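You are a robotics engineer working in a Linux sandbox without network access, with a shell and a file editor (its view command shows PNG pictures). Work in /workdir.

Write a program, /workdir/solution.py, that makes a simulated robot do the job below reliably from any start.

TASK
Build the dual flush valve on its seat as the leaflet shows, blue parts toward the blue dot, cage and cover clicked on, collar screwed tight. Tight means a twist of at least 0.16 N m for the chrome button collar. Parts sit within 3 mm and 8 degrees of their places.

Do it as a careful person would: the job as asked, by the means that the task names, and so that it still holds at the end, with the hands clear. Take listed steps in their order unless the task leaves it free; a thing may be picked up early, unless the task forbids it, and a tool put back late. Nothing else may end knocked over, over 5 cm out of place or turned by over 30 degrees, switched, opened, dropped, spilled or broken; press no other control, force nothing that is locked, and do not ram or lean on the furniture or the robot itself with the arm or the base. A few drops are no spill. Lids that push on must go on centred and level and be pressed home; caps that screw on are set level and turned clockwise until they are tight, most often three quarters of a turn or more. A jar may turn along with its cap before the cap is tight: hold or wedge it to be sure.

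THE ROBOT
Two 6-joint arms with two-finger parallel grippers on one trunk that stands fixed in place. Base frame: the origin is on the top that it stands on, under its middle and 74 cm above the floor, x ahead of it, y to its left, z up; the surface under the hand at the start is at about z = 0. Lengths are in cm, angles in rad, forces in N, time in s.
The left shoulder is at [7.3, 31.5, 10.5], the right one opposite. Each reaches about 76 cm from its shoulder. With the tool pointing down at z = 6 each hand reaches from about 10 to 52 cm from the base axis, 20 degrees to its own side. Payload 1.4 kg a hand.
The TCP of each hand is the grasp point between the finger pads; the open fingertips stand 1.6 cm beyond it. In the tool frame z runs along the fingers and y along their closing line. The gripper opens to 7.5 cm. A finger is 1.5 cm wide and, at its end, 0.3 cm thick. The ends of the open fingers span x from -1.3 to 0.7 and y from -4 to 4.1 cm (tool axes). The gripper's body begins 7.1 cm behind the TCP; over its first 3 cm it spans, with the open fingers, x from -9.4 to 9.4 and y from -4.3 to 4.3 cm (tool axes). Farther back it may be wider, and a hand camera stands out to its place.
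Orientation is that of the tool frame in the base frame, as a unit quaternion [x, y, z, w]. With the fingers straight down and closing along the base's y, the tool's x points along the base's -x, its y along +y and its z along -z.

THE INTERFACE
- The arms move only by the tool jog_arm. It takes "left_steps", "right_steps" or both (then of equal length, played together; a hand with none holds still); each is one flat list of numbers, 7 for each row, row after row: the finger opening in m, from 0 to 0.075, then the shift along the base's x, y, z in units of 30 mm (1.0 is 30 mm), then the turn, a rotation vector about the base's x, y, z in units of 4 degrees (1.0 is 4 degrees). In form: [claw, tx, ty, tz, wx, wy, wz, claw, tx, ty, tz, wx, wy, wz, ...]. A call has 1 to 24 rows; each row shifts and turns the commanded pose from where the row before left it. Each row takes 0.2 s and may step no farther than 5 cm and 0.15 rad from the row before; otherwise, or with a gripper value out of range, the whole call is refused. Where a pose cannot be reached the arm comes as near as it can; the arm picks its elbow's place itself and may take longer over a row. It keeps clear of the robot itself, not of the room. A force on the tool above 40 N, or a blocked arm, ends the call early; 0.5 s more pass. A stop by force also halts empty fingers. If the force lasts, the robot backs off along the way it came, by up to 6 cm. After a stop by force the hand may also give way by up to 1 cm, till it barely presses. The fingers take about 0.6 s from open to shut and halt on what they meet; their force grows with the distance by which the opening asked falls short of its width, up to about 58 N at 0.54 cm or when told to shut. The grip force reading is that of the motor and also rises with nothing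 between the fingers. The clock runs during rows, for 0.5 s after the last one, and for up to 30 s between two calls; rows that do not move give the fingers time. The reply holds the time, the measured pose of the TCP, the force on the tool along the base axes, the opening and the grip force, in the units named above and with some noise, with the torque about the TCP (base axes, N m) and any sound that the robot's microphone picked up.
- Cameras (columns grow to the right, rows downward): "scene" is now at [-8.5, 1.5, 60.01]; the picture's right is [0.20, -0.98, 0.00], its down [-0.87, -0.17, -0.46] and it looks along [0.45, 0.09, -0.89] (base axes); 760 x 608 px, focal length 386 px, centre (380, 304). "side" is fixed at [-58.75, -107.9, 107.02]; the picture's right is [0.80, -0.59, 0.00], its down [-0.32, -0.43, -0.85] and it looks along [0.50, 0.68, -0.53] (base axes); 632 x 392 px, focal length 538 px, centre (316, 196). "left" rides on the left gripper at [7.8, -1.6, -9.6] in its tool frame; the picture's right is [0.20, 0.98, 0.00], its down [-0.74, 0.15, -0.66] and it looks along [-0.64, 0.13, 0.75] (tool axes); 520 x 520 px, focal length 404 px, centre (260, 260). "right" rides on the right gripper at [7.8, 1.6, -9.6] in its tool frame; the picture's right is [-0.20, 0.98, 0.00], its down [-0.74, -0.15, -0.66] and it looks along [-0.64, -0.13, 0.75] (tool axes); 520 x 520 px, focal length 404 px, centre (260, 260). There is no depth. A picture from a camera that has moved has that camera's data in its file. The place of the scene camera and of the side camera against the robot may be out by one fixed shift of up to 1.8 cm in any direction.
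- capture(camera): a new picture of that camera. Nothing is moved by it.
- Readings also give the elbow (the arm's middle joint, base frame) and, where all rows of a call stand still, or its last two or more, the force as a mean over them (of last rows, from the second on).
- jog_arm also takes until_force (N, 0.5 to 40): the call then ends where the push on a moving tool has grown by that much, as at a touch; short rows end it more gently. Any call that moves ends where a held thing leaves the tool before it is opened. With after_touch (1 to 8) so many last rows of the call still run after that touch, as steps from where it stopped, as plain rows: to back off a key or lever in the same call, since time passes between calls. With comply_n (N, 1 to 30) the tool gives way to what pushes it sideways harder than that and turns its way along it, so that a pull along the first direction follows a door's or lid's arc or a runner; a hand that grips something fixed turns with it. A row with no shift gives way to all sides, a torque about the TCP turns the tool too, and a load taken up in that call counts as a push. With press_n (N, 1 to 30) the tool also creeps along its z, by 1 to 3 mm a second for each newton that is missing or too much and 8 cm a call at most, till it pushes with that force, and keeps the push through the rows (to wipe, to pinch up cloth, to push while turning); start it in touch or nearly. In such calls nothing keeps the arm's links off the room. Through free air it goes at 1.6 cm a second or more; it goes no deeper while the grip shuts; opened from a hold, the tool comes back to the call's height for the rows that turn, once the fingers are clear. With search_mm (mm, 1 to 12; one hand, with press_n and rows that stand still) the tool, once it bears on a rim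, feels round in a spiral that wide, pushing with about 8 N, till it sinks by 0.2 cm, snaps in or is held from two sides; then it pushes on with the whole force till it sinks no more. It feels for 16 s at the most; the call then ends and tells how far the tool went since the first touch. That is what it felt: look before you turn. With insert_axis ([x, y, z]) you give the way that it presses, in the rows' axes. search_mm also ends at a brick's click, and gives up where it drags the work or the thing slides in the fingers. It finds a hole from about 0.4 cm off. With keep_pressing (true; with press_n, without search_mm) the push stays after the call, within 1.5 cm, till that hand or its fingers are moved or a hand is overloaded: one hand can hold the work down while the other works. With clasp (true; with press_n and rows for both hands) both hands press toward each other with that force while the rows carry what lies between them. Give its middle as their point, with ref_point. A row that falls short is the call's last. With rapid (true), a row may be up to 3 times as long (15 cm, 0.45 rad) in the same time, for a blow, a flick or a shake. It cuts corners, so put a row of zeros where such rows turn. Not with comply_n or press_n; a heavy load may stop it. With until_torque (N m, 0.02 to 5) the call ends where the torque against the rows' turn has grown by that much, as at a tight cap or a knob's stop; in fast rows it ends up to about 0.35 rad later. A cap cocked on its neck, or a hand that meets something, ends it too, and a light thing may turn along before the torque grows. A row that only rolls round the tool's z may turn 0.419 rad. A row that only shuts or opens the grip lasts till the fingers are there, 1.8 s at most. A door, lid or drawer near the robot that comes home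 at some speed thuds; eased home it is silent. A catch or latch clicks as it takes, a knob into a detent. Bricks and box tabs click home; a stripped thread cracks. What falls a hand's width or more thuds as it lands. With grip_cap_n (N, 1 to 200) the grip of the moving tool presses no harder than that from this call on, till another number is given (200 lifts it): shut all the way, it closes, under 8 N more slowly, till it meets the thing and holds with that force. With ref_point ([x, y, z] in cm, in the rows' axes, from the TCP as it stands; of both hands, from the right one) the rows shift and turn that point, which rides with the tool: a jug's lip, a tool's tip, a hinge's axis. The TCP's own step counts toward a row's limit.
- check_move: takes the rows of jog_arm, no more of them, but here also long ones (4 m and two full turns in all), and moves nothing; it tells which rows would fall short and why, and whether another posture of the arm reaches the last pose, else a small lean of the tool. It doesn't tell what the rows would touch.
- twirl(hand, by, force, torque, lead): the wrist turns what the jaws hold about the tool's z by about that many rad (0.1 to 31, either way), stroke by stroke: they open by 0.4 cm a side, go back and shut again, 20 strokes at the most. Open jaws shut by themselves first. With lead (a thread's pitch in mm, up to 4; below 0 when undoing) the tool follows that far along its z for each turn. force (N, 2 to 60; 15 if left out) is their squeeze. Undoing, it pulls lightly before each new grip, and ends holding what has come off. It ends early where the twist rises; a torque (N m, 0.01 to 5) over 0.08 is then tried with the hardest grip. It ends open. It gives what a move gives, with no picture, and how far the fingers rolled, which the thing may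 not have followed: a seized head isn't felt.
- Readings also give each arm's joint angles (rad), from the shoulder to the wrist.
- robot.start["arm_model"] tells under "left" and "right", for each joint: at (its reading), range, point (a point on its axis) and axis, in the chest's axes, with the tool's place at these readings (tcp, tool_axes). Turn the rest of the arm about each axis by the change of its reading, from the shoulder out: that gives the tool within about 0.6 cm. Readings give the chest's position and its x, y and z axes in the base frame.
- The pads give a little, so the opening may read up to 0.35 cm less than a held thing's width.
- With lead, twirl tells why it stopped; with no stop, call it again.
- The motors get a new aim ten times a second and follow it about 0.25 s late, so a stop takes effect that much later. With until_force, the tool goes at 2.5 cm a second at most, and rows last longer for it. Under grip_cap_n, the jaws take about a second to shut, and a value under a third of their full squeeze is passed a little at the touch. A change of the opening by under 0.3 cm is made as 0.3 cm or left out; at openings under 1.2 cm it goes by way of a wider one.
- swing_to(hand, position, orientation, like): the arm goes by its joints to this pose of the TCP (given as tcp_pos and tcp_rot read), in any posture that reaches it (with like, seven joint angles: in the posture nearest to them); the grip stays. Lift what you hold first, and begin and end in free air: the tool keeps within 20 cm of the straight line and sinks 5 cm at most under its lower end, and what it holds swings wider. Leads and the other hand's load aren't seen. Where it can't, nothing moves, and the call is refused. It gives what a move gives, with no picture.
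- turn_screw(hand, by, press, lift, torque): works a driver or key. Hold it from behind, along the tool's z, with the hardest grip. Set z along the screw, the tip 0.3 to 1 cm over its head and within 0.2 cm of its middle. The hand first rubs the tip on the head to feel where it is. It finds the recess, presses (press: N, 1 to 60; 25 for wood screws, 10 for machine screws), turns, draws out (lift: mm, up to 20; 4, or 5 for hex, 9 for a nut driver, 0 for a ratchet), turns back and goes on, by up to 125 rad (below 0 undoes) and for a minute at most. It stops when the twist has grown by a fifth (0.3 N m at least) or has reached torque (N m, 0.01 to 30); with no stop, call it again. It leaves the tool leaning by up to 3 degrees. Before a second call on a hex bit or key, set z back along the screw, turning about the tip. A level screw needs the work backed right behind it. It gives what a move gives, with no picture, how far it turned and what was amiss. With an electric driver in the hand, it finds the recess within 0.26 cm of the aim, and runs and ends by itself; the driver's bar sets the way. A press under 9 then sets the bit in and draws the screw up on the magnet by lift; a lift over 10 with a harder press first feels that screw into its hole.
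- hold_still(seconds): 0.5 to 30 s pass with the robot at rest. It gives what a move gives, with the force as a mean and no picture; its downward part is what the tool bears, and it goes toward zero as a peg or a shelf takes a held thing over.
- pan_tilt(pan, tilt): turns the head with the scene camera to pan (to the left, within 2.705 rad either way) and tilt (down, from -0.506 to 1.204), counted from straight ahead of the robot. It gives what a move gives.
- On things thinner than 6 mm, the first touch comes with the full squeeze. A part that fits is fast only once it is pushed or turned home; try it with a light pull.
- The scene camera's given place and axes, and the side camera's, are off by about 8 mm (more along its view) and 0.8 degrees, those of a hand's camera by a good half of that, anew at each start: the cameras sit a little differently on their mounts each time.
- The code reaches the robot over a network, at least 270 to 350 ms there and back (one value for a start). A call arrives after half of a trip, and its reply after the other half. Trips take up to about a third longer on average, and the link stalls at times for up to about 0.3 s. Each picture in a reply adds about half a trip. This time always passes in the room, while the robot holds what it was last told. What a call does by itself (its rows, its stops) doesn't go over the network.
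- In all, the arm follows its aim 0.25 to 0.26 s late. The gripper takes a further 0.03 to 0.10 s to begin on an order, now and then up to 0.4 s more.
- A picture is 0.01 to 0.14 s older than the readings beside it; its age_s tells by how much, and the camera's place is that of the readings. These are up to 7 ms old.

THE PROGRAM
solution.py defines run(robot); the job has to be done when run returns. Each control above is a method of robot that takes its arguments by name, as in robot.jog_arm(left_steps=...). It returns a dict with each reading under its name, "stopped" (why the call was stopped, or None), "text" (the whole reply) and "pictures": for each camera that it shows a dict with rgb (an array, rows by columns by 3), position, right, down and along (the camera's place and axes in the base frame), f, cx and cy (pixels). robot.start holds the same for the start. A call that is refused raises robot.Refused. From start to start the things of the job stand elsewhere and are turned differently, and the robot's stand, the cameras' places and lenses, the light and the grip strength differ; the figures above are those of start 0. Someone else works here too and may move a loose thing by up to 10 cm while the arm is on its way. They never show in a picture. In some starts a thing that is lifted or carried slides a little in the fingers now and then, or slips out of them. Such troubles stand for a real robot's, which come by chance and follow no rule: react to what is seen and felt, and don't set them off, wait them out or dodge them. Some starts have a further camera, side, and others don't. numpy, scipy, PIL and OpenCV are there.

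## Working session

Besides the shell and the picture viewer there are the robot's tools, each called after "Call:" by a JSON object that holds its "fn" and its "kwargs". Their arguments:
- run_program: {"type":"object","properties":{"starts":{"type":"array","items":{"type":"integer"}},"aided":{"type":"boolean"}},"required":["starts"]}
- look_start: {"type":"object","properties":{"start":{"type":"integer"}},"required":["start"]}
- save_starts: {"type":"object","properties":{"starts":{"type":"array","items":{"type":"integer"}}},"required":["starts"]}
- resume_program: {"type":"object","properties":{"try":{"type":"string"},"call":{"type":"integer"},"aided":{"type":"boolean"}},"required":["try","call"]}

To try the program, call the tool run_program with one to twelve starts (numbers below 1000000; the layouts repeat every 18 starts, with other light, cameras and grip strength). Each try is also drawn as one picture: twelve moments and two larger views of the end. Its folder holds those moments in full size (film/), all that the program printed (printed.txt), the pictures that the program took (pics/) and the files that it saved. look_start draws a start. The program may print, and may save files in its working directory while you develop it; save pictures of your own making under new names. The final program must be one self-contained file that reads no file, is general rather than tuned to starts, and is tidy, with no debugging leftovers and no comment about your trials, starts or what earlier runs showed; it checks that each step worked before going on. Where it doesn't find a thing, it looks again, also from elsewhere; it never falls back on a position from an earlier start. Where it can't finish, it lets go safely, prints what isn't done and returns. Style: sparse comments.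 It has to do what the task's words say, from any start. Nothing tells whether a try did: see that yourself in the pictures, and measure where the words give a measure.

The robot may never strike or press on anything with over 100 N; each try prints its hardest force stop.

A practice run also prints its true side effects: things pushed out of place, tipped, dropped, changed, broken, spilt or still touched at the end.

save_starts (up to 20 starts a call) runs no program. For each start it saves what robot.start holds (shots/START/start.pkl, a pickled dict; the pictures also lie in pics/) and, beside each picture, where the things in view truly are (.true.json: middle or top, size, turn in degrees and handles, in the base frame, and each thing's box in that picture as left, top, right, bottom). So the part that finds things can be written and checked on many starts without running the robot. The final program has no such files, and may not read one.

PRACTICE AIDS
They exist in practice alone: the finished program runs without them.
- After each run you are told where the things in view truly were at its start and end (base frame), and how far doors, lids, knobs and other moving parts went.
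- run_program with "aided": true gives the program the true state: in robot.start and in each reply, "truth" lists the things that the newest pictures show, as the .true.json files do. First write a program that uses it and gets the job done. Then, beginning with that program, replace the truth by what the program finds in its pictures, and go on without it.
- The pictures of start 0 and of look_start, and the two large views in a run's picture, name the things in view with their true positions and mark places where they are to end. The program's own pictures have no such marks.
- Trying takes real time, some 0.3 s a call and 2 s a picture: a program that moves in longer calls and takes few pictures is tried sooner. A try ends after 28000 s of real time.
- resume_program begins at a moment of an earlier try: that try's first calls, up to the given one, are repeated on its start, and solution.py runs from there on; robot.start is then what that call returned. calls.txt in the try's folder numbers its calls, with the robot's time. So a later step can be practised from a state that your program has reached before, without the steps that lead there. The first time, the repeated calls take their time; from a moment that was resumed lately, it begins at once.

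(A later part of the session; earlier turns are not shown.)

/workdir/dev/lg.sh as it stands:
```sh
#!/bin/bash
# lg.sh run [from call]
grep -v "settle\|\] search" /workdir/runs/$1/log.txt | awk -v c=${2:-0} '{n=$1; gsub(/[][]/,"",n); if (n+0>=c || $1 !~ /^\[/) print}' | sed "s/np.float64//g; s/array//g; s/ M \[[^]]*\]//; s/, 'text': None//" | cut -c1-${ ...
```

```bash
cd /workdir; cat src/d_fit.py; cat dev/debug.py; cat dev/build.py
```

```text
# ---------------------------------------------------------------- fitting models to pictures

def tint(rgb):
    x = np.log(np.maximum(rgb, 0) + 8.0)
    return np.stack([x[..., 0] - x[..., 1], x[..., 1] - x[..., 2], x.mean(-1)], -1)


class View:
    """A picture with its camera's pose T, which a fit may refine."""

    def __init__(self, picture, T=None):
        self.rgb = np.ascontiguousarray(picture["rgb"])
        self.f, self.centre = picture["f"], np.array([picture["cx"], picture["cy"]]) - 0.5
        u, _, v = np.linalg.svd(np.array([picture["right"], picture["down"], picture["along"]], float).T)
        self.T = pose(u @ v, picture["position"]) if T is None else T
        self.size = np.array(self.rgb.shape[1::-1])
        self.smooth = cv2.GaussianBlur(self.rgb.astype(np.float32), (0, 0), 0.6)
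        self.screens, self.balls, self.arm = [], np.zeros((0, 4)), None
        c = tint(self.smooth[::6, ::6].reshape(-1, 3))
        brown = (np.abs(c[:, :2] - TINT[TABLE, :2]) < 0.2).all(1) & (c[:, 0] > 0.75 * c[:, 1])
        self.bias = np.array([0, 0, 4.5])
        if brown.sum() > 200:
            self.bias = np.median(c[brown], 0) - TINT[TABLE]

    def project(self, P):
        c = (np.asarray(P, float) - self.T[:3, 3]) @ self.T[:3, :3]
        return self.centre + self.f * c[..., :2] / np.maximum(c[..., 2:], 0.5)

    def rays(self, px):
        d = (np.asarray(px, float) - self.centre) / self.f
        return unit(np.concatenate([d, np.ones(d.shape[:-1] + (1,))], -1)) @ self.T[:3, :3].T

    def ground(self, px, z=0.0):
        d = self.rays(px)
        return self.T[:3, 3] + d * ((z - self.T[2, 3]) / np.minimum(d[..., 2:], -1e-3))

    def inside(self, px, border=2):
        return ((px > border) & (px < self.size - 1 - border)).all(-1)

    def sample(self, px):
        px = np.asarray(px, np.float32)
        flat = px.reshape(len(px), -1, 2)
        return cv2.remap(self.smooth, flat, None, cv2.INTER_LINEAR, borderMode=cv2.BORDER_REPLICATE).reshape(
            px.shape[:-1] + (3,))

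    def hidden(self, P):
        """Which points lie behind the robot's links."""
        eye = self.T[:3, 3]
        rays, to = unit(P - eye), self.balls[:, :3] - eye
        ahead = rays @ to.T
        near = (to ** 2).sum(1) - ahead ** 2 < self.balls[:, 3] ** 2
        return (near & (ahead > 0) & (ahead < np.linalg.norm(P - eye, axis=1)[:, None])).any(1)

    def scenery(self, bodies):
        return list(bodies) + [Body(shape, self.T @ T) for shape, T in self.screens]


class Edges:
    """The visible edges of one body in one view, and the picture's edges that may match them."""

    def __init__(self, view, body, bodies):
        self.view, self.body = view, body
        eye = view.T[:3, 3]
        local, along = body.shape.edges(move(inv(body.T), eye))
        P = move(body.T, local)
        px = view.project(P)
        step = (view.project(P + 0.01 * along @ body.T[:3, :3].T) - px) * 100
        length = np.linalg.norm(step, axis=1)
        k = np.flatnonzero(view.inside(px, 3) & (length > 0.25) & ((P - eye) @ view.T[:3, 2] > 2))
        k = k[~view.hidden(P[k])]
        scenery = view.scenery(bodies)
        depth = np.linalg.norm(P[k] - eye, axis=1)
        seen = cast(scenery, eye, unit(P[k] - eye))[0] > depth - 0.05
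        k, depth = k[seen], depth[seen]
        across = unit(step[k])[:, ::-1] * [1, -1]
        reach = np.minimum(0.5, 0.03 * view.f / depth)[:, None]
        (da, ma, na, _), (db, mb, nb, _) = (cast(scenery, eye, view.rays(px[k] + s * reach * across)) for s in (-1, 1))
        apart = np.abs(da - db) > 0.5
        real = ((ma != mb) | apart | ((na * nb).sum(1) < 0.85)) & (np.minimum(da, db) > depth - 0.6)
        self.index, self.local, self.px, self.across = k[real], local[k[real]], px[k[real]], across[real]
        self.sides = np.c_[ma, mb][real]
        self.front = (db < da)[real].astype(int)
        self.apart = apart[real]
        self.rise = (nb[:, 2] - na[:, 2])[real]
        plain = (ma == mb)[real]
        self.weight = np.minimum(length[self.index] / 4, 1.5) * np.where(plain, 0.35, 1.0)

    def strength(self, colours, spread):
        """How well colour profiles across the edges (last but one axis) look like these edges at each step."""
        d = np.diff(colours, axis=-2)
        light = d.mean(-1)
        size = np.sqrt(light ** 2 + ((d - light[..., None]) ** 2).sum(-1))
        c = tint(colours) - self.view.bias
        n = colours.shape[-2]
        at = np.arange(n - 1)
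        a, b = c[:, np.maximum(at - spread + 1, 0)], c[:, np.minimum(at + spread, n - 1)]
        want_a, want_b = TINT[self.sides[:, 0]][:, None], TINT[self.sides[:, 1]][:, None]
        scale = np.array([1, 1, 0.3])
        want, got = (want_b - want_a) * scale, (b - a) * scale
        share = (want * got).sum(-1) / ((want ** 2).sum(-1) + 1e-6)
        plain = (self.sides[:, 0] == self.sides[:, 1])[:, None]
        shiny = (self.sides == CHROME).any(1)[:, None]
        shade = np.where((self.rise[:, None] * light < 0) & (np.abs(self.rise) > 0.45)[:, None], 0.35, 1.0)
        fit = np.where(shiny, 0.8, np.where(plain, shade, np.clip(share / 0.4, 0.06, 1)))
        off = [np.linalg.norm((x - w)[..., :2], axis=-1) / (0.22 + 0.5 * np.linalg.norm(w[..., :2], axis=-1))
               for x, w in ((a, want_a), (b, want_b))]
        own = np.where(plain, np.maximum(*off), np.where(self.front[:, None] == 0, *off))
        fit = fit * np.where(shiny, 1.0, 1 / (1 + own ** 4))
        contrast = (np.abs(got[..., 2]) / 0.3 + np.linalg.norm(got[..., :2], axis=-1))
        contrast = np.minimum(contrast, size * 2 * spread / (colours[:, 1:].mean(-1) + 8) * 2)
        return size, fit * contrast ** 2 / (contrast ** 2 + 0.15 ** 2)

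    def search(self, reach):
        """Keeps the best few edges within reach pixels across each model edge."""
        s = np.arange(-reach - 1.5, reach + 1.6, 0.5)
        line = self.px[:, None] + s[None, :, None] * self.across[:, None]
        side = self.across[:, None, ::-1] * [1, -1]
        colours = sum(self.view.sample(line + t * side) for t in (-1.2, 0, 1.2)) / 3
        size, score = self.strength(colours, 3)
        size = cv2.GaussianBlur(size, (3, 1), 0)
        low, mid, high = size[:, :-2], size[:, 1:-1], size[:, 2:]
        score = np.where((mid > low) & (mid >= high), score[:, 1:-1], 0)
        where = (s[1:-2] + 0.25) + 0.25 * (low - high) / np.minimum(low - 2 * mid + high, -1e-6)
        best = np.argsort(-score * np.exp(-(where / (2 * reach)) ** 2), 1)[:, :4]
        self.score = np.take_along_axis(score, best, 1)
        self.offset = np.where(self.score > 0, np.take_along_axis(where, best, 1), 99.0)

    def misses(self):
        px = self.view.project(move(self.body.T, self.local))
        return self.offset - ((px - self.px) * self.across).sum(1)[:, None]

    def matched(self, blur):
        """Offset of each point to its likeliest edge, and the weight of that match."""
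        miss = self.misses()
        w = self.score * np.exp(-0.5 * (miss / blur) ** 2)
        total = w.sum(1)
        return (w * miss).sum(1) / (total + 1e-9), self.weight * total / (total + 0.15)

    def slopes(self):
        """How the points move across their edges with a nudge of the body and of the camera."""
        view = self.view
        P = move(self.body.T, self.local)
        c = (P - view.T[:3, 3]) @ view.T[:3, :3]
        g = np.c_[self.across, -(self.across * c[:, :2]).sum(1) / c[:, 2]] * (view.f / c[:, 2:]) @ view.T[:3, :3].T
        return np.c_[g, np.cross(P - self.body.T[:3, 3], g)], -np.c_[g, np.cross(P - view.T[:3, 3], g)]

    def support(self, blur=1.0):
        """The share of the model's edges that the picture bears out, and how much edge there is."""
        if len(self.local) <= 3:
            return 0.0, 0.0
        best = (self.score * np.exp(-0.5 * (self.misses() / blur) ** 2)).max(1)
        return float(best @ self.weight / self.weight.sum()), float(self.weight.sum())

    def best_shift(self, reach, step=1.0, most=160):
        """The shift of the whole outline in the picture, within reach pixels, that fits best."""
        k = np.argsort(-self.weight * (1 + 0.8 * np.sin(np.arange(len(self.weight)) * 2.4)))[:most]
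        few = object.__new__(Edges)
        few.view = self.view
        for name in ("px", "across", "sides", "front", "rise", "weight"):
            setattr(few, name, getattr(self, name)[k])
        g = np.arange(-reach, reach + 0.1, step)
        shifts = np.stack(np.meshgrid(g, g), -1).reshape(-1, 2)
        shifts = shifts[np.linalg.norm(shifts, axis=1) <= reach]
        side = few.across[:, ::-1] * [1, -1]
        lanes = np.arange(-reach, reach + 2.9, 3.0)
        s = np.arange(-reach - 3, reach + 3.1, 1.0)
        maps = []
        for lane in lanes:
            line = (few.px + lane * side)[:, None] + s[None, :, None] * few.across[:, None]
            maps.append(few.strength(self.view.sample(line), 2)[1])
        maps = np.stack(maps, 1).astype(np.float32)
        maps = cv2.GaussianBlur(maps.reshape(-1, len(s) - 1), (0, 0), sigmaX=max(1.0, reach / 14), sigmaY=0.01)
        maps = maps.reshape(len(k), len(lanes), -1)
        i = np.rint((side @ shifts.T + reach) / 3).astype(int)
        j = np.rint(few.across @ shifts.T + reach + 2.5).astype(int)
        total = few.weight @ maps[np.arange(len(k))[:, None], i, j] / few.weight.sum()
        best = np.argmax(total * (1 - 0.15 * (shifts ** 2).sum(1) / reach ** 2))
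        return shifts[best], float(total[best])


class Tie:
    """A belief that thing.T @ handle lies at expected in the frame of base (or the base frame), within spread."""

    def __init__(self, thing, spread, base=None, handle=None, expected=None):
        self.thing, self.base, self.spread = thing, base, np.asarray(spread, float)
        self.handle = np.eye(4) if handle is None else handle
        self.expected = self.now() if expected is None else expected

    def now(self):
        T = self.thing.T @ self.handle
        return T if self.base is None else inv(self.base.T) @ T

    def linear(self):
        """The scaled error along the expected frame's axes, and its slopes for both ends."""
        want = self.expected if self.base is None else self.base.T @ self.expected
        got = self.thing.T @ self.handle
        axes = np.kron(np.eye(2), want[:3, :3].T) / self.spread[:, None]
        slopes = {}
        for end, sign in ((self.thing, 1), (self.base, -1)):
            if end is not None:
                J = np.eye(6)
                J[:3, 3:] = np.cross(np.eye(3), got[:3, 3] - end.T[:3, 3]).T
                slopes[id(end)] = sign * axes @ J
        return axes @ gap(want, got), slopes


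def spread(length, angle):
    return np.r_[np.broadcast_to(length, 3), np.broadcast_to(angle, 3) * DEG]


def fit(pairs, bodies, free, ties, reaches=(8, 4, 2.5), noise=1.0):
    """Moves the free views and bodies till the edges of each (view, body) pair match the pictures."""
    slot = {id(thing): slice(6 * i, 6 * i + 6) for i, thing in enumerate(free)}
    for reach in reaches:
        found = [Edges(view, body, bodies) for view, body in pairs]
        used = [e for e in found if len(e.local) > 3]
        for e in used:
            e.search(reach)
        for blur in np.maximum(reach * np.array([0.6, 0.45, 0.33, 0.25, 0.25]), 0.7):
            H, g = np.eye(6 * len(free)) * 1e-4, np.zeros(6 * len(free))
            terms = []
            for e in used:
                miss, w = e.matched(blur)
                w = np.sqrt(w) / (noise * max(1.0, blur))
                terms.append((-miss * w, {id(end): J * w[:, None] for end, J in zip((e.body, e.view), e.slopes())}))
            for error, slopes in terms + [tie.linear() for tie in ties]:
                ends = [(slot[key], J) for key, J in slopes.items() if key in slot]
                for a, Ja in ends:
                    g[a] += Ja.T @ error
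                    for b, Jb in ends:
                        H[a, b] += Ja.T @ Jb
            step = -np.linalg.solve(H, g)
            for thing in free:
                thing.T = nudge(thing.T, step[slot[id(thing)]])
    return found, np.linalg.inv(H)




# ================================================================ development only
import os, pickle, time, traceback
np.set_printoptions(precision=2, suppress=True, linewidth=200)
DEV = dict(n=0, calls=0, log=open("log.txt", "w"), t0=time.time(), job=None, truth={})
RESUME = None
STOP = None
FORGET = None


def say(*a):
    print(f"[{DEV['calls']}]", *a, file=DEV["log"], flush=True)


def six(d):
    return "[" + " ".join(f"{x * 10:.1f}" for x in d[:3]) + "mm " + " ".join(f"{x / DEG:.1f}" for x in d[3:]) + "deg]"


def overlay(view, edges):
    im = cv2.resize(view.rgb[:int(view.size[1]), :, ::-1], None, fx=1.5, fy=1.5, interpolation=cv2.INTER_CUBIC)
    for e in edges:
        if e.view is view and len(e.local):
            px = view.project(move(e.body.T, e.local))
            ok = (e.score * np.exp(-0.5 * e.misses() ** 2)).max(1) > 0.25 if hasattr(e, "score") else np.ones(len(px), bool)
            for p, o in zip(px, ok):
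                q = ((p + 0.5) * 1.5 - 0.5) * 16
                cv2.circle(im, (int(q[0]), int(q[1])), 14, (255, 0, 255) if o else (0, 255, 255), -1, cv2.LINE_AA, 4)
    return im


def save(tag, views, edges):
    name = f"o{DEV['calls']:04d}_{tag.replace(' ', '_')}.jpg"
    cv2.imwrite(name, np.hstack([overlay(v, edges) for v in views]), [cv2.IMWRITE_JPEG_QUALITY, 80])


def state_of(job):
    arms = [{k: v for k, v in vars(a).items() if k not in ("robot", "held")} | {"held": a.held and a.held.name} for a in job.arms]
    things = {t.name: {k: v for k, v in vars(t).items() if k in ("T", "doubt", "fitted", "not_at", "last_seen", "odds")} for t in job.things}
    return dict(arms=arms, things=things, head_error=job.head_error, clicks=job.robot.clicks)


def restore(job, s):
    names = {t.name: t for t in job.things}
    for t in job.things:
        vars(t).update(s["things"][t.name])
    for a, d in zip(job.arms, s["arms"]):
        vars(a).update(d)
        a.held = names.get(d["held"])
    job.head_error = s["head_error"]
    job.robot.clicks = s.get("clicks", sum(p.fitted and p.push > 0 for p in job.parts))
    for p in job.parts:
        if FORGET and FORGET in p.name: p.T = None
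        if p.fitted:
            p.T = p.spun_like(p.T, p.home())


def checkpoint(tag=""):
    if DEV["job"] is not None:
        DEV.setdefault("states", {})[DEV["calls"]] = pickle.dumps(state_of(DEV["job"]))


def note(tag, **k):
    part, arm = k.get("part"), k.get("arm")
    name = part.name if part else ""
    if tag == "calibrated":
        m = k["misfit"][:6 * len(k["sightings"])].reshape(-1, 6) * spread(0.08, 0.2)
        say(tag, len(k["sightings"]), "seat", k["x"][:3], (k["x"][3:].reshape(2, -1) * k["doubts"] * np.r_[[1e3] * 11, 10, 10, 10]).round().astype(int).tolist(), "rms", six(np.sqrt((m ** 2).mean(0))))
    elif tag == "begin":
        if part.fitted:
            return
        say("=====", name, f"{time.time() - DEV['t0']:.0f}s")
        checkpoint()
        if STOP and name == STOP:
            raise SystemExit
    elif tag == "plan":
        G = k["G"]
        say(tag, name, arm.name, "cost %.1f+%.1f" % k["cost"], "tilt %.0f" % (np.arctan2(-G[2, 0], -G[2, 2]) / DEG), "tcp z %.2f" % G[2, 3], "at", part.T[:3, 3],
            k.get("release", ""), [(T[:2, 3].round(), round(T[2, 2], 1)) for T in k.get("chain", [])])
    elif tag == "inspect":
        b = Body(part.shape, k["T"])
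        e = Edges(k["view"], b, k["bodies"] + [b])
        if len(e.local) > 3:
            e.search(2)
        say(tag, name, "score %.2f" % k["score"], "edges %.2f %.0f" % (e.support() if len(e.local) > 3 else (0, 0)), "moved", six(gap(part.T, part.spun_like(k["T"], part.T))), "z %.2f" % k["T"][2, 3])
        save("inspect " + name, [k["view"]], [e])
    elif tag in ("held", "placed"):
        sup = lambda f: " ".join("%.2f/%.0f" % e.support() for e in k["edges"] if f(e) and len(e.local) > 3)
        say(tag, name, "own", sup(lambda e: e.body is part), "base", sup(lambda e: e.body is part.base), *(("grip", six(k["moved"]), "local", six(k["local"])) if tag == "held" else ()))
        save(tag + " " + name, k["views"], k["edges"])
    elif tag == "slips":
        if k["best"] > k["first"] * 1.03 or k["best"] < 0.3:
            say("SLIP", name, "%.2f -> %.2f" % (k["first"], k["best"]), six(k["moved"]))
    elif tag == "valve view":
        if len(k["scores"]) > 1:
            say("VIEW", k["scores"], six(k["moved"]))
    elif tag == "trouble":
        say("TROUBLE", k["what"] if isinstance(k["what"], Trouble) else "\n".join(l for l in traceback.format_exc().splitlines() if not l.strip().startswith(("~", "^")))[-900:])
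    elif tag in ("hover", "result"):
        say("  " + tag, name, six(k["off"]))
    elif arm is not None:
        say("  " + tag, {a: b for a, b in k.items() if a not in ("arm", "miss", "part")}, six(k["miss"]) if "miss" in k else "", "F", arm.force, "M", arm.torque, "w", arm.width)
    else:
        say(tag, k)


class Spy:
    def __init__(self, robot):
        self.inner, self.start, self.Refused = robot, robot.start, robot.Refused

    def __getattr__(self, name):
        def call(**k):
            reply = getattr(self.inner, name)(**k)
            DEV["calls"] += 1
            if name == "jog_arm":
                DEV.setdefault("jogs", []).append((DEV["calls"], k, {a: b for a, b in reply.items() if a != "pictures"}))
            extra = [l for l in reply["text"].split("\n") if not l.startswith(("left_", "right_", "clock", "chest", "head pan", "left joints", "right joints"))]
            if name == "jog_arm" and (reply["stopped"] or any(w in reply["text"].lower() for w in ("reach", "heard"))):
                say("   REPLY", reply["stopped"], extra)
            for t in reply.get("truth") or []:
                DEV["truth"][t["name"]] = t
            return reply
        return call


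real_run, real_init, real_survey = run, Job.__init__, Job.survey


def dev_init(self, robot):
    if RESUME:
        robot.start = pickle.load(open(f"/workdir/runs/{RESUME[0]}/start.pkl", "rb"))
    pickle.dump(robot.start, open("start.pkl", "wb"))
    real_init(self, robot)
    DEV["job"] = self


def dev_survey(self):
    if RESUME:
        restore(self, pickle.loads(pickle.load(open(f"/workdir/runs/{RESUME[0]}/states.pkl", "rb"))[RESUME[1]]))
        DEV["calls"] = RESUME[1]
    else:
        real_survey(self)
        say("found", {t.name: None if t.T is None else t.middle()[:2].round(1).tolist() for t in self.things})
        DEV["found"] = 1
    return True


Job.__init__, Job.survey = dev_init, dev_survey


def hook(name):
    real = getattr(Job, name)

    def hooked(self, *a, **k):
        DEV.setdefault("looks", {})[DEV["calls"], name] = pickle.dumps((state_of(self), [[getattr(y, "name", None) for y in x] if isinstance(x, list) else None if isinstance(x, View) else getattr(x, "name", x) for x in a]))
        return real(self, *a, **k)
    setattr(Job, name, hooked)


for n in ("sight_held", "inspect", "sight_placed", "plan", "search"):
    hook(n)


def run(robot):
    try:
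        real_run(Spy(robot))
    except SystemExit:
        checkpoint()
    except Exception:
        say("\n".join(l for l in traceback.format_exc().splitlines() if not l.strip().startswith(("~", "^")))[-900:])
        print(traceback.format_exc().splitlines()[-1])
    finally:
        say("end", f"{time.time() - DEV['t0']:.0f}s")
        pickle.dump(DEV.get("states", {}), open("states.pkl", "wb"))
        pickle.dump(DEV.get("jogs", []), open("jogs.pkl", "wb"))
        pickle.dump(DEV.get("looks", {}), open("looks.pkl", "wb"))
"""build.py [final] [RESUME=run,call] [STOP=part] [EXTRA=file]"""
import glob,sys,re
src=''.join(open(f).read().rstrip('\n')+'\n\n\n' for f in sorted(glob.glob('/workdir/src/*.py'))).rstrip('\n')+'\n'
a=dict(x.split('=') for x in sys.argv[1:] if '=' in x)
if 'final' in sys.argv:
    src=''.join(l for l in src.splitlines(True) if not l.strip().startswith('note('))
else:
    d=open('/workdir/dev/debug.py').read()
    if 'RESUME' in a: r,c=a['RESUME'].split(','); d=d.replace('RESUME = None',f'RESUME = ("{r}", {c})')
    if 'STOP' in a: d=d.replace('STOP = None',f'STOP = "{a["STOP"]}"')
    if 'FORGET' in a: d=d.replace('FORGET = None',f'FORGET = "{a["FORGET"]}"')
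    src+=d
    if 'EXTRA' in a: src+='\n'+open(a['EXTRA']).read()
open('/workdir/solution.py','w').write(src); compile(src,'s','exec'); print(len(src.splitlines()),'lines')
```

```bash
cd /workdir; python3 dev/build.py; dev/lg.sh 044_start33 440 220 | head -70; cat dev/replay.py; cat dev/sum.sh
```

```text
2356 lines
[440]   turn {'turned': 1038} [-1.3 1.4 2.8mm 0.3 -0.2 0.8deg] F [ 1.5 -0.5  2.8] w 5.6
[441]   turn {'turned': 1062} [-1.0 1.1 2.4mm 0.3 -0.4 0.7deg] F [-0.3 -2.5  0. ] w 5.6
[442]   turn {'turned': 1086} [-0.7 0.7 2.5mm -0.4 -0.2 0.9deg] F [ 1.7 -0.1  4. ] w 5.6
[443]   turn {'turned': 1092} [-0.5 0.4 2.2mm -0.6 -0.4 1.4deg] F [ 0.7 -2.9  0.4] w 5.58
[444]   turn {'turned': 1098} [-0.7 0.1 2.2mm -0.7 -0.3 1.6deg] F [ 0.4 -3.2 -0.1] w 5.58
[445]   turn {'turned': 1104} [-0.7 -0.1 2.2mm -1.0 -0.1 1.3deg] F [ 0.3 -4.8  0.6] w 5.58
[451]   turn {'turned': 1110} [-3.5 1.5 1.9mm 0.7 -0.3 2.5deg] F [2.9 1.4 3.3] w 5.58
[455] placed collar own 0.52/238 base 0.50/36
[455]   result collar [0.4 -0.6 0.7mm 0.4 0.6 0.0deg]
[455] ===== blue button 826s
[455] plan blue button left cost 0.7+1.1 tilt 20 tcp z 3.22 at [40.23 40.89  0.  ]  []
[458] inspect blue button score 0.73 edges 0.75 95 moved [-1.4 7.1 5.6mm 0.6 -0.1 1.2deg] z 0.56
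[461]   reach {} [0.2 -0.4 0.6mm -0.2 -0.1 0.0deg] F [-0.5  1.2  1.8] w 4.2
[462]   gripped {}  F [-0.08  0.34  1.08] w 1.9
[471] SLIP blue button 0.30 -> 0.31 [0.1 -0.2 2.5mm 0.3 1.3 -0.2deg]
[471] held blue button own 0.42/76 0.38/38 base 0.62/180 0.47/53 grip [0.1 -0.0 -0.5mm -0.2 -0.7 0.2deg] local [-0.7 0.5 0.3mm -0.2 -1.0 0.0deg]
[471]   hover blue button [0.1 -0.0 15.3mm 0.2 1.6 -0.2deg]
[478] held blue button own 0.47/85 0.47/39 base 0.59/178 0.49/53 grip [0.1 -0.0 -0.2mm -0.1 -0.1 -0.0deg] local [-0.6 0.4 0.9mm -0.2 -1.1 -0.2deg]
[478]   hover blue button [0.0 -0.5 -0.1mm 0.1 0.1 0.3deg]
[479]   sink {'rows': 8, 'gone': 1.84} [0.7 -0.5 -18.4mm -0.7 -0.5 -0.0deg] F [ 1.82 -2.26  3.11] w 1.9
[480]   sink {'rows': 2, 'gone': 1.85} [0.8 -0.7 -18.5mm -0.7 -0.6 0.1deg] F [ 0.87 -1.34  4.84] w 1.9
[480]   sunk {'height': 0.04, 'release': 0.0, 'askew': 0.0}  F [ 0.87 -1.34  4.84] w 1.9
[485] placed blue button own 0.65/70 0.59/45 base 0.61/171 0.51/52
[485]   result blue button [-0.7 -1.6 1.0mm 3.9 0.2 1.5deg]
[485] ===== green button 874s
[485] plan green button right cost 5.6+3.2 tilt 25 tcp z 3.21 at [ 7.88 -2.86  0.  ]  []
[489] inspect green button score 0.66 edges 0.70 96 moved [-1.5 -1.3 1.4mm 0.3 0.1 2.6deg] z 0.14
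[492]   reach {} [0.9 -0.7 -0.6mm -0.2 -0.2 0.2deg] F [1.4 0.  1.4] w 5.97
[493]   gripped {}  F [ 0.25 -0.31  0.75] w 3.7
[497] held green button own 0.52/87 base 0.38/48 grip [0.0 0.1 0.2mm -0.3 0.4 -0.5deg] local [-0.9 -0.1 2.0mm 0.3 -0.7 -0.4deg]
[497]   hover green button [0.7 11.5 13.2mm -1.3 1.0 2.8deg]
[500] held green button own 0.53/77 base 0.45/99 grip [0.0 0.0 -0.1mm -0.0 -0.1 -0.0deg] local [-1.1 0.9 2.0mm 0.2 -0.7 0.0deg]
[500]   hover green button [0.2 -0.7 3.4mm -0.1 0.1 -0.4deg]
[501] held green button own 0.54/76 base 0.47/97 grip [-0.0 0.0 -0.0mm -0.0 -0.0 0.0deg] local [-1.2 0.4 2.4mm 0.1 -0.7 0.0deg]
[501]   hover green button [0.1 -9.1 16.5mm -0.0 0.1 -0.4deg]
[506] held green button own 0.59/82 base 0.50/117 grip [0.0 0.0 -0.1mm -0.1 -0.0 -0.1deg] local [-1.0 1.0 1.8mm 0.3 -0.9 0.3deg]
[506]   hover green button [-0.3 -1.0 1.4mm 0.1 -0.0 0.1deg]
[518] held green button own 0.58/83 base 0.50/118 grip [0.0 0.0 -0.0mm -0.1 -0.0 -0.1deg] local [-1.2 1.2 1.3mm 0.2 -0.9 0.3deg]
[518]   hover green button [0.1 -0.4 -1.3mm -0.1 0.3 0.4deg]
[519]   sink {'rows': 3, 'gone': 0.59} [-0.9 1.0 -5.9mm -0.2 0.2 0.1deg] F [0.91 1.49 3.45] w 3.7
[520]   sink {'rows': 2, 'gone': 0.59} [-0.9 0.9 -5.9mm -0.2 0.2 0.1deg] F [0.6  1.34 5.18] w 3.7
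[521] held green button own 0.57/86 base 0.48/117 grip [-0.0 -0.0 0.0mm -0.1 -0.0 -0.1deg] local [-0.8 0.9 1.2mm 0.2 -0.9 0.1deg]
[521]   sunk {'height': 0.83, 'release': 0.9, 'askew': 0.13}  F [0.6  1.34 5.18] w 3.7
[525] placed green button own 0.21/63 base 0.46/38
[525]   result green button [0.2 -0.9 -2.3mm -1.1 2.9 1.7deg]
[525] TROUBLE the green button is not on the valve
[541] plan green button left cost 2.1+1.6 tilt 20 tcp z 3.22 at [16.56 75.98 -0.01]  []
[543] inspect green button score 0.24 edges 0.22 56 moved [-101.6 -14.5 22.6mm -168.2 63.3 -0.1deg] z 2.25
[543] TROUBLE the green button is not where it was seen
[558] inspect green button score 0.41 edges 0.20 73 moved [0.8 -0.3 -0.2mm -0.2 -0.5 0.5deg] z 2.20
[558] TROUBLE no grasp brings the green button to its place
[573] inspect green button score 0.33 edges 0.22 31 moved [-83.6 39.4 -1.6mm 79.7 62.7 80.9deg] z 2.10
[573] TROUBLE no grasp brings the green button to its place
[586] plan green button left cost 5.1+1.6 tilt 20 tcp z 3.22 at [11.3  75.9   0.03]  []
[588] inspect green button score 0.15 edges 0.16 94 moved [5.0 0.3 0.3mm -0.4 -1.6 1.9deg] z 0.06
[588] TROUBLE the green button is not where it was seen
[615] TROUBLE no grasp brings the green button to its place
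[641] TROUBLE no grasp brings the green button to its place
[661] inspect green button score 0.43 edges 0.23 58 moved [-136.9 -6.9 7.3mm 4.5 8.2 7.6deg] z 0.66
[661] TROUBLE no grasp brings the green button to its place
[665] end 1089s
"""Offline: restore a job state and serve stored pictures."""
exec(open('/workdir/dev/lib.py').read())
from PIL import Image
def load_pic(path):
    d=json.load(open(path[:-4]+'.json')); d['rgb']=np.array(Image.open(path).convert('RGB')); return d
class Fake:
    class Refused(Exception): pass
    def __init__(s,run): s.run=run; s.start=pickle.load(open(f'/workdir/runs/{run}/start.pkl','rb')); s.queue=[]
    def capture(s,camera):
        f=s.queue.pop(0); assert camera in f,(f,camera); return {'pictures':{camera:load_pic(f)},'text':''}
def restored(run,call=None):
    st=pickle.load(open(f'/workdir/runs/{run}/states.pkl','rb')); s=pickle.loads(st[call or max(st)])
    r=Fake(run); job=Job(r); names={t.name:t for t in job.things}
    for t in job.things: vars(t).update(s['things'][t.name])
    for a,d in zip(job.arms,s['arms']): vars(a).update(d); a.held=names.get(d['held'])
    job.head_error=s['head_error']; return job,r
def pic_of(run,call):
    caps=[int(l.split()[0]) for l in open(f'/workdir/runs/{run}/calls.txt') if 'capture' in l]
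    fs=sorted((f for f in glob.glob(f'/workdir/runs/{run}/pics/*.png') if not os.path.basename(f).startswith('000_')),key=lambda f:int(os.path.basename(f).split('_')[0]))
    return fs[len(fs)-len(caps)+caps.index(call)]
def looks_of(run,kind=None):
    L=pickle.load(open(f'/workdir/runs/{run}/looks.pkl','rb')); return [(c,k) for c,k in sorted(L) if kind is None or k in kind],L
_jobs={}
def at_look(run,key,L):
    s,args=pickle.loads(L[key])
    if run not in _jobs: r=Fake(run); _jobs[run]=Job(r),r
    job,r=_jobs[run]; names={t.name:t for t in job.things}|{a.name:a for a in job.arms}
    for t in job.things: vars(t).update(s['things'][t.name])
    for a,d in zip(job.arms,s['arms']): vars(a).update(d); a.held=names.get(d['held'])
    job.head_error=s['head_error']
    args=[[names[y] for y in x] if isinstance(x,list) else names.get(x,x) if isinstance(x,str) else x for x in args]
    r.queue=[]
    for c in (key[0]+1,key[0]+2):
        try: r.queue.append(pic_of(run,c))
        except ValueError: break
    return job,args
#!/bin/bash
# sum.sh run-prefix : troubles, odd results and timing
for d in /workdir/runs/$1*; do echo "== $(basename $d) $(tail -1 $d/log.txt)"; grep "TROUBLE\|REPLY\|Error" $d/log.txt | grep -v "heard: snap'\]" | cut -c1-170 | head -${2:-14}
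awk '/sunk/{n++} /result/{r++} /set down/{s++} /hover/{h++} END{print "   sunk",n,"results",r,"setdowns",s,"hovers",h}' $d/log.txt; grep "result.*button" $d/log.txt | tail -2; done
```

```bash
cd /workdir; cat src/f_find.py | sed -n 1,219p; ls runs/044_start33/*.jpg | tail -12
```

```text
# ---------------------------------------------------------------- finding things

def likeness(c, material, level=0.0):
    """How well tints c go with a face of this material; level runs from -1 (upright) to 1 (facing up)."""
    want = TINT[material]
    d = np.linalg.norm(c[..., :2] - want[:2], axis=-1) / (0.07 + 0.36 * norm(want[:2]))
    light = c[..., 2] - want[2] - 0.28 * level
    if material == TABLE:
        light = np.maximum(light, 0) * 1.1
    elif material == WOOD:
        d, light = d * 1.6, light * 1.3
    elif material == CHROME:
        d, light = (d * 0.7, np.minimum(light, 0) * 1.5) if level > 0 else (d * 0.5, np.maximum(light + 0.1, 0) * 1.2)
    return 1 / (1 + (d * d + (light / 0.42) ** 2) ** 2)


def table_mask(view, bodies):
    """The pixels that show the table and neither the robot nor one of the bodies."""
    c = tint(cv2.resize(view.smooth, None, fx=0.25, fy=0.25, interpolation=cv2.INTER_AREA)) - view.bias
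    px = np.stack(np.meshgrid(np.arange(c.shape[1]), np.arange(c.shape[0])), -1) * 4 + 1.5
    ground = view.ground(px)
    near = (np.abs(ground[..., :2] - (30, 0)) < (50, 110)).all(-1)
    brown = cv2.erode(((likeness(c, TABLE) > 0.8) & near).astype(np.uint8), np.ones((3, 3)))
    _, labels, stats, _ = cv2.connectedComponentsWithStats(brown)
    large = np.isin(labels, 1 + np.flatnonzero(stats[1:, 4] > 150))
    mask = np.zeros(c.shape[:2], np.uint8) if view.arm is None else near.astype(np.uint8)
    if large.any():
        cv2.fillConvexPoly(mask, cv2.convexHull(np.argwhere(large)[:, ::-1].astype(np.int32)), 1)
    taken = cast(view.scenery(bodies), view.T[:3, 3], view.rays(px.reshape(-1, 2)))[3] >= 0
    taken = (taken | view.hidden(ground.reshape(-1, 3))).reshape(mask.shape) | (px[..., 1] > view.size[1])
    mask[cv2.dilate(taken.astype(np.uint8), cv2.getStructuringElement(cv2.MORPH_CROSS, (3, 3))) > 0] = 0
    return cv2.resize(mask, view.rgb.shape[1::-1], interpolation=cv2.INTER_NEAREST) > 0


def blobs(view, mask, thing):
    """Middles and sizes (in pixels) of patches in the thing's colour that are large enough to be it."""
    c = tint(view.smooth) - view.bias
    colour = WHITE if thing.colour == CHROME else thing.colour
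    like = np.maximum(likeness(c, colour, 1), likeness(c, colour, -0.5))
    patch = like > (np.maximum(0.6, likeness(c, TABLE) + 0.2) if colour == WOOD else 0.5)
    count, _, stats, middles = cv2.connectedComponentsWithStats(
        cv2.morphologyEx((patch & mask).astype(np.uint8), cv2.MORPH_CLOSE, np.ones((3, 3))))
    found = []
    for (x, y, w, h, area), middle in zip(stats[1:], middles[1:]):
        scale = view.f / norm(view.ground(middle, 1.0) - view.T[:3, 3])
        least = 0.012 if thing.colour == CHROME else 0.06
        if area > max(5, least * (thing.shape.radius * scale) ** 2) and max(w, h) < 24 * scale:
            found.append((area / scale ** 2, np.array([x + w / 2, y + h / 2]), max(w, h) / 2))
    return [b[1:] for b in sorted(found, key=lambda b: -b[0])[:14]]


def colour_matches(view, mask, thing, rest, middle, size):
    """Poses of the thing, resting near a patch, with how well the picture's colours bear each out."""
    height = move(rest, thing.shape.middle)[2]
    spot = view.ground(middle, height)
    scale = view.f / ((spot - view.T[:3, 3]) @ view.T[:3, 2])
    radius = thing.shape.radius * scale
    step = max(1.0, radius / 18)
    n = int(1.2 * radius / step) + 4
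    m = n + int((abs(size - 0.8 * radius) + 0.3 * radius) / step) + 2
    small, wide = (middle + step * np.stack(np.meshgrid(g, g), -1) for g in (np.arange(-n, n + 1), np.arange(-m, m + 1)))
    c = tint(view.sample(wide)) - view.bias
    clear = cv2.remap(mask.astype(np.uint8), wide.astype(np.float32), None, cv2.INTER_NEAREST) > 0
    maps, found = {}, []

    def mean_likeness(where, material, level):
        if (material, level) not in maps:
            maps[material, level] = np.where(clear, likeness(c, material, level), 0.4).astype(np.float32)
        return cv2.matchTemplate(maps[material, level], where.astype(np.float32), cv2.TM_CCORR) / where.sum()

    upright = abs(rest[2, 2]) > 0.99
    count = (1 if thing.turns == 0 else 24 // thing.turns) if upright else 24
    rays = view.rays(small.reshape(-1, 2))
    for yaw in np.arange(count) * 15 * DEG:
        T = pose(rz(yaw), spot * [1, 1, 0]) @ rest
        _, material, normal, owner = (a.reshape(small.shape[:2] + a.shape[1:]) for a in cast([Body(thing.shape, T)], view.T[:3, 3], rays))
        inside = (owner >= 0).astype(np.uint8)
        around = cv2.dilate(inside, np.ones((7, 7))) > cv2.dilate(inside, np.ones((3, 3)))
        faces = [(around, TABLE, 0)] + [((inside > 0) & (material == k) & ((normal[..., 2] > 0.45) == (level > 0)), k, level)
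                                        for k in np.unique(material[inside > 0]) for level in (-1, 1)]
        faces = [(np.sqrt(face[0].sum()) * (2.5 if face[1] in (BLUE, GREEN) else 1), mean_likeness(*face))
                 for face in faces if face[0].sum() > 3]
        score = np.exp(sum(w * np.log(0.1 + 0.9 * np.maximum(s, 0)) for w, s in faces) / sum(w for w, _ in faces))
        row, column = np.unravel_index(score.argmax(), score.shape)
        found.append((score[row, column], pose(rz(yaw), view.ground(wide[row + n, column + n], height) * [1, 1, 0]) @ rest))
    return found


def on_table(thing, rest, view):
    """The belief that the thing rests on the table, which a hand's camera may see a little too high or aslant."""
    give = 0.01 if view.arm is None else 0.4
    roll = 8 if abs(rest[1, 2]) > 0.9 else 2 * give
    return Tie(thing, spread((2, 2, give), (2 * give, roll, 15)), handle=inv(rest) @ shift(*move(rest, thing.shape.middle)))


def find(view, thing, bodies, near=None):
    """Poses on the table where the picture may show the thing, each after its score, the best first."""
    mask = table_mask(view, bodies)
    matches, found = [], []
    for middle, size in blobs(view, mask, thing):
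        if near is None or norm((view.ground(middle, 1.0) - near)[:2]) < 16:
            for rest, odds in zip(thing.rests, thing.odds):
                best = sorted(colour_matches(view, mask, thing, rest, middle, size), key=lambda m: -m[0])[:2]
                matches += [(score * odds, T, rest, odds) for score, T in best]
    for score, T, rest, odds in sorted(matches, key=lambda m: -m[0])[:7]:
        body = Body(thing.shape, T)
        px = max(3.0, 0.45 * view.f / norm(body.middle() - view.T[:3, 3]))
        edges, _ = fit([(view, body)], bodies + [body], [body], [on_table(body, rest, view)], (px, px / 2 + 1.5, 2))
        colour, in_sight = colour_support(view, body, bodies)
        score = max(score, np.sqrt(score * 0.9 * odds * colour))
        found.append((score * np.sqrt(edges[0].support()[0] * min(in_sight / 0.6, 1)), body.T))
    return sorted(found, key=lambda m: -m[0])


def colour_support(view, body, bodies):
    """How well the picture's colours go with the body, and the share of the body that is in sight."""
    corners = view.project(move(body.T, body.shape.points))
    px = np.stack(np.meshgrid(*np.linspace(corners.min(0), corners.max(0), 36).T), -1).reshape(-1, 2)
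    eye, rays = view.T[:3, 3], view.rays(px)
    dist, material, normal, owner = cast([body], eye, rays)
    seen = (owner == 0) & view.inside(px) & ~view.hidden(eye + rays * dist[:, None])
    seen &= cast(view.scenery([b for b in bodies if b is not body]), eye, rays)[0] > dist - 0.05
    if seen.sum() < 5:
        return 0.0, 0.0
    c = tint(view.sample(px)) - view.bias
    scores, weights = [], []
    for k in np.unique(material[seen]):
        face = c[seen & (material == k)]
        scores.append(np.max([likeness(face, k, level) for level in (-2, -1, 0, 1)], 0).mean())
        weights.append(np.sqrt(len(face)) * (2.5 if k in (BLUE, GREEN) else 1))
    return float(np.exp(np.average(np.log(0.1 + 0.9 * np.array(scores)), weights=weights))), seen.sum() / (owner == 0).sum()


def track(views, shape, T, bodies, give, reach, handle=None):
    """The pose near T, within about give, that fits the pictures best, after its score."""
    body = Body(shape, T)
    bodies = bodies + [body]
    tie = Tie(body, give, handle=handle)
    shift_body(views[0], body, bodies, reach)
    edges, _ = fit([(view, body) for view in views], bodies, [body], [tie], (min(reach, 9), 5, 2.5))
    return score_of(edges, bodies), body.T


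def support_of(edges):
    shares, amounts = np.array([e.support() for e in edges]).T
    return float(shares @ amounts / (amounts.sum() + 1e-6))


def score_of(edges, bodies):
    """How well the pictures' edges and colours bear out a fitted body."""
    shares, amounts = np.array([e.support() for e in edges]).T
    colours = np.array([colour_support(e.view, e.body, bodies)[0] for e in edges])
    return float(0.9 * (colours * np.sqrt(shares)) @ amounts / (amounts.sum() + 1e-6))


def streak(view, rod, T):
    """A score for a rod at T that is too thin for the picture to show its colour unmixed."""
    around = np.stack(np.meshgrid(*[np.arange(-2, 2.1, 0.5)] * 2), -1).reshape(-1, 2)
    px = view.project(move(T, np.outer(np.linspace(2, 3.5, 4), UP)))[:, None] + around
    c = tint(view.sample(px))[..., :2] - view.bias[:2] - TINT[TABLE, :2]
    u, v = want = TINT[rod.colour, :2] - TINT[TABLE, :2]
    share = (c @ want - 0.5 * np.abs(c @ (v, -u))) / (want @ want)
    return min(3 * (share.max(1).mean() - 0.2), 0.56) * view.inside(px).all(), T


def find_leaflet(view, leaflet, bodies):
    """The leaflet's pose, from where its pale face meets the table."""
    c = tint(view.smooth) - view.bias
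    face = cv2.GaussianBlur(likeness(c, WHITE, 0.3) - likeness(c, TABLE), (0, 0), 1.5)
    x, y, yaw = (g.ravel() for g in np.meshgrid(np.arange(42, 76, 0.7), np.arange(-45, 46, 1.0), np.arange(-24, 25, 2) * DEG))
    T = pose(rz(yaw), np.c_[x, y, 0 * x])
    along = np.linspace(-20, 20, 11)
    probes = ([(-9.2, a, 0.8) for a in along] + [(-9.65 + 0.58 * z, 20.2 * s, z) for z in (2, 5) for s in (-1, 1)],
              [(-10.8, a, 0) for a in along] + [(-9.65 + 0.58 * z, 22.2 * s, z) for z in (2, 5) for s in (-1, 1)])
    inner, outer = (np.clip(view.project(move(T, P)), 0, view.size - 1).astype(int) for P in probes)
    score = (face[inner[..., 1], inner[..., 0]] - face[outer[..., 1], outer[..., 0]]).mean(1) / 2
    body = Body(leaflet.shape, T[score.argmax()])
    fit([(view, body)], bodies + [body], [body], [on_table(body, np.eye(4), view)], (5, 3))
    return score.max(), body.T


def outline_shift(view, body, bodies, reach):
    """The ray to the body's middle, and the ray to where the picture shows it, within reach pixels."""
    edges, px = Edges(view, body, bodies), view.project(body.middle())
    return view.rays(px), view.rays(px + (edges.best_shift(reach, 1.5)[0] if len(edges.local) > 8 else 0))


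def turn_view(view, body, bodies, reach):
    believed, seen = outline_shift(view, body, bodies, reach)
    view.T = pose(turn_onto(seen, believed) @ view.T[:3, :3], view.T[:3, 3])


def shift_body(view, body, bodies, reach):
    believed, seen = outline_shift(view, body, bodies, reach)
    body.T = pose(p=(seen - believed) * norm(body.middle() - view.T[:3, 3])) @ body.T


def mount_from_fingers(views, jaws, given):
    """Where a hand's camera sits in its tool frame, from its pictures of the fingers."""
    fingers = Body(jaws, np.eye(4))

    def fitted(view, start, rough):
        view = copy(view)
        view.T, view.screens, view.balls = start, [], view.balls[:0]
        if rough:
            believed, seen = outline_shift(view, fingers, [fingers], 55)
            view.T = pose(p=(believed - seen) * norm(start[:3, 3])) @ start
        tie = Tie(view, spread(0.8, 0.6), expected=given)
        edges, _ = fit([(view, fingers)], [fingers], [view], [tie], (20, 14, 9, 6, 4, 2.5)[3 - 3 * rough:], noise=2.0)
        return edges[0].support()[0], view.T

    depths = (0, 0.7, -0.7, 1.4, -1.4, 2.1, -2.1)
    starts = [fitted(views[k % len(views)], given @ shift(z=depth), True)[1] for k, depth in enumerate(2 * depths)]
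    fits = max(([fitted(view, start, False) for view in views] for start in distinct(starts)), key=lambda f: sum(s for s, _ in f))
    return nudge(given, np.median([gap(given, T) for _, T in fits], 0))


def distinct(poses):
    return [T for k, T in enumerate(poses) if all(norm(gap(T, before)[:3]) > 0.15 for before in poses[:k])]
runs/044_start33/o0497_held_green_button.jpg
runs/044_start33/o0500_held_green_button.jpg
runs/044_start33/o0501_held_green_button.jpg
runs/044_start33/o0506_held_green_button.jpg
runs/044_start33/o0518_held_green_button.jpg
runs/044_start33/o0521_held_green_button.jpg
runs/044_start33/o0525_placed_green_button.jpg
runs/044_start33/o0543_inspect_green_button.jpg
runs/044_start33/o0558_inspect_green_button.jpg
runs/044_start33/o0573_inspect_green_button.jpg
runs/044_start33/o0588_inspect_green_button.jpg
runs/044_start33/o0661_inspect_green_button.jpg
```

```bash
cd /workdir; python3 dev/cat.py 044_start33 521 525; ls -la v/a.jpg; cat dev/cat.py; grep -n "button" runs/044_start33/printed.txt | head; ls runs/044_start33; sed -n 515,527p runs/044_start33/calls.txt | cut -c1-200
```

```text
-rw-r--r-- 1 agent agent 115999 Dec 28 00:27 v/a.jpg
import sys,glob,cv2,numpy as np
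run=sys.argv[1]; ims=[]
for c in sys.argv[2:]:
    for f in sorted(glob.glob(f'/workdir/runs/{run}/o{int(c):04d}_*.jpg')): ims.append(cv2.imread(f))
tiles=[]
for im in ims: tiles+=[im[:,k:k+780] for k in range(0,im.shape[1],780)]
while len(tiles)%2: tiles.append(np.zeros_like(tiles[0]))
cv2.imwrite('/workdir/v/a.jpg',np.vstack([np.hstack(tiles[k:k+2]) for k in range(0,len(tiles),2)]),[cv2.IMWRITE_JPEG_QUALITY,85])
1:Trying again: the green button is not on the valve
2:Trying again: the green button is not where it was seen
3:Trying again: no grasp brings the green button to its place
4:Trying again: no grasp brings the green button to its place
5:Trying again: the green button is not where it was seen
6:Trying again: no grasp brings the green button to its place
7:Trying again: no grasp brings the green button to its place
8:Trying again: no grasp brings the green button to its place
9:Stopped: gave up on the green button. Not fitted: green button.
calls.txt
film
film.png
jogs.pkl
log.txt
looks.pkl
o0046_inspect_washer.jpg
o0065_held_washer.jpg
o0072_held_washer.jpg
o0075_held_washer.jpg
o0081_placed_washer.jpg
o0083_inspect_lift_tube.jpg
o0092_held_lift_tube.jpg
o0100_held_lift_tube.jpg
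o0103_held_lift_tube.jpg
o0110_placed_lift_tube.jpg
o0112_inspect_cage.jpg
o0129_inspect_cage.jpg
o0143_held_cage.jpg
o0146_held_cage.jpg
o0149_held_cage.jpg
o0157_held_cage.jpg
o0161_held_cage.jpg
o0170_placed_cage.jpg
o0174_inspect_blue_float.jpg
o0185_held_blue_float.jpg
o0191_held_blue_float.jpg
o0197_held_blue_float.jpg
o0205_placed_blue_float.jpg
o0207_inspect_green_float.jpg
o0219_held_green_float.jpg
o0223_held_green_float.jpg
o0231_placed_green_float.jpg
o0233_inspect_cover.jpg
o0245_held_cover.jpg
o0249_held_cover.jpg
o0255_held_cover.jpg
o0266_placed_cover.jpg
o0270_inspect_blue_push_rod.jpg
o0280_held_blue_push_rod.jpg
o0286_held_blue_push_rod.jpg
o0289_held_blue_push_rod.jpg
o0296_placed_blue_push_rod.jpg
o0300_inspect_green_push_rod.jpg
o0310_held_green_push_rod.jpg
o0314_held_green_push_rod.jpg
o0318_held_green_push_rod.jpg
o0322_held_green_push_rod.jpg
o0327_placed_green_push_rod.jpg
o0329_inspect_collar.jpg
o0341_held_collar.jpg
o0344_held_collar.jpg
o0347_held_collar.jpg
o0351_held_collar.jpg
o0455_placed_collar.jpg
o0458_inspect_blue_button.jpg
o0471_held_blue_button.jpg
o0478_held_blue_button.jpg
o0485_placed_blue_button.jpg
o0489_inspect_green_button.jpg
o0497_held_green_button.jpg
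o0500_held_green_button.jpg
o0501_held_green_button.jpg
o0506_held_green_button.jpg
o0518_held_green_button.jpg
o0521_held_green_button.jpg
o0525_placed_green_button.jpg
o0543_inspect_green_button.jpg
o0558_inspect_green_button.jpg
o0573_inspect_green_button.jpg
o0588_inspect_green_button.jpg
o0661_inspect_green_button.jpg
pics
printed.txt
solution.py
start.pkl
states.pkl
515 1317.8 s jog_arm
516 1319.8 s jog_arm
517 1321.9 s jog_arm
518 1322.2 s capture
519 1324.3 s jog_arm
520 1325.5 s jog_arm
521 1325.8 s capture
522 1329.1 s jog_arm
523 1330.5 s jog_arm
524 1332.2 s jog_arm
525 1332.5 s capture
526 1334.2 s jog_arm
527 1335.5 s jog_arm
```

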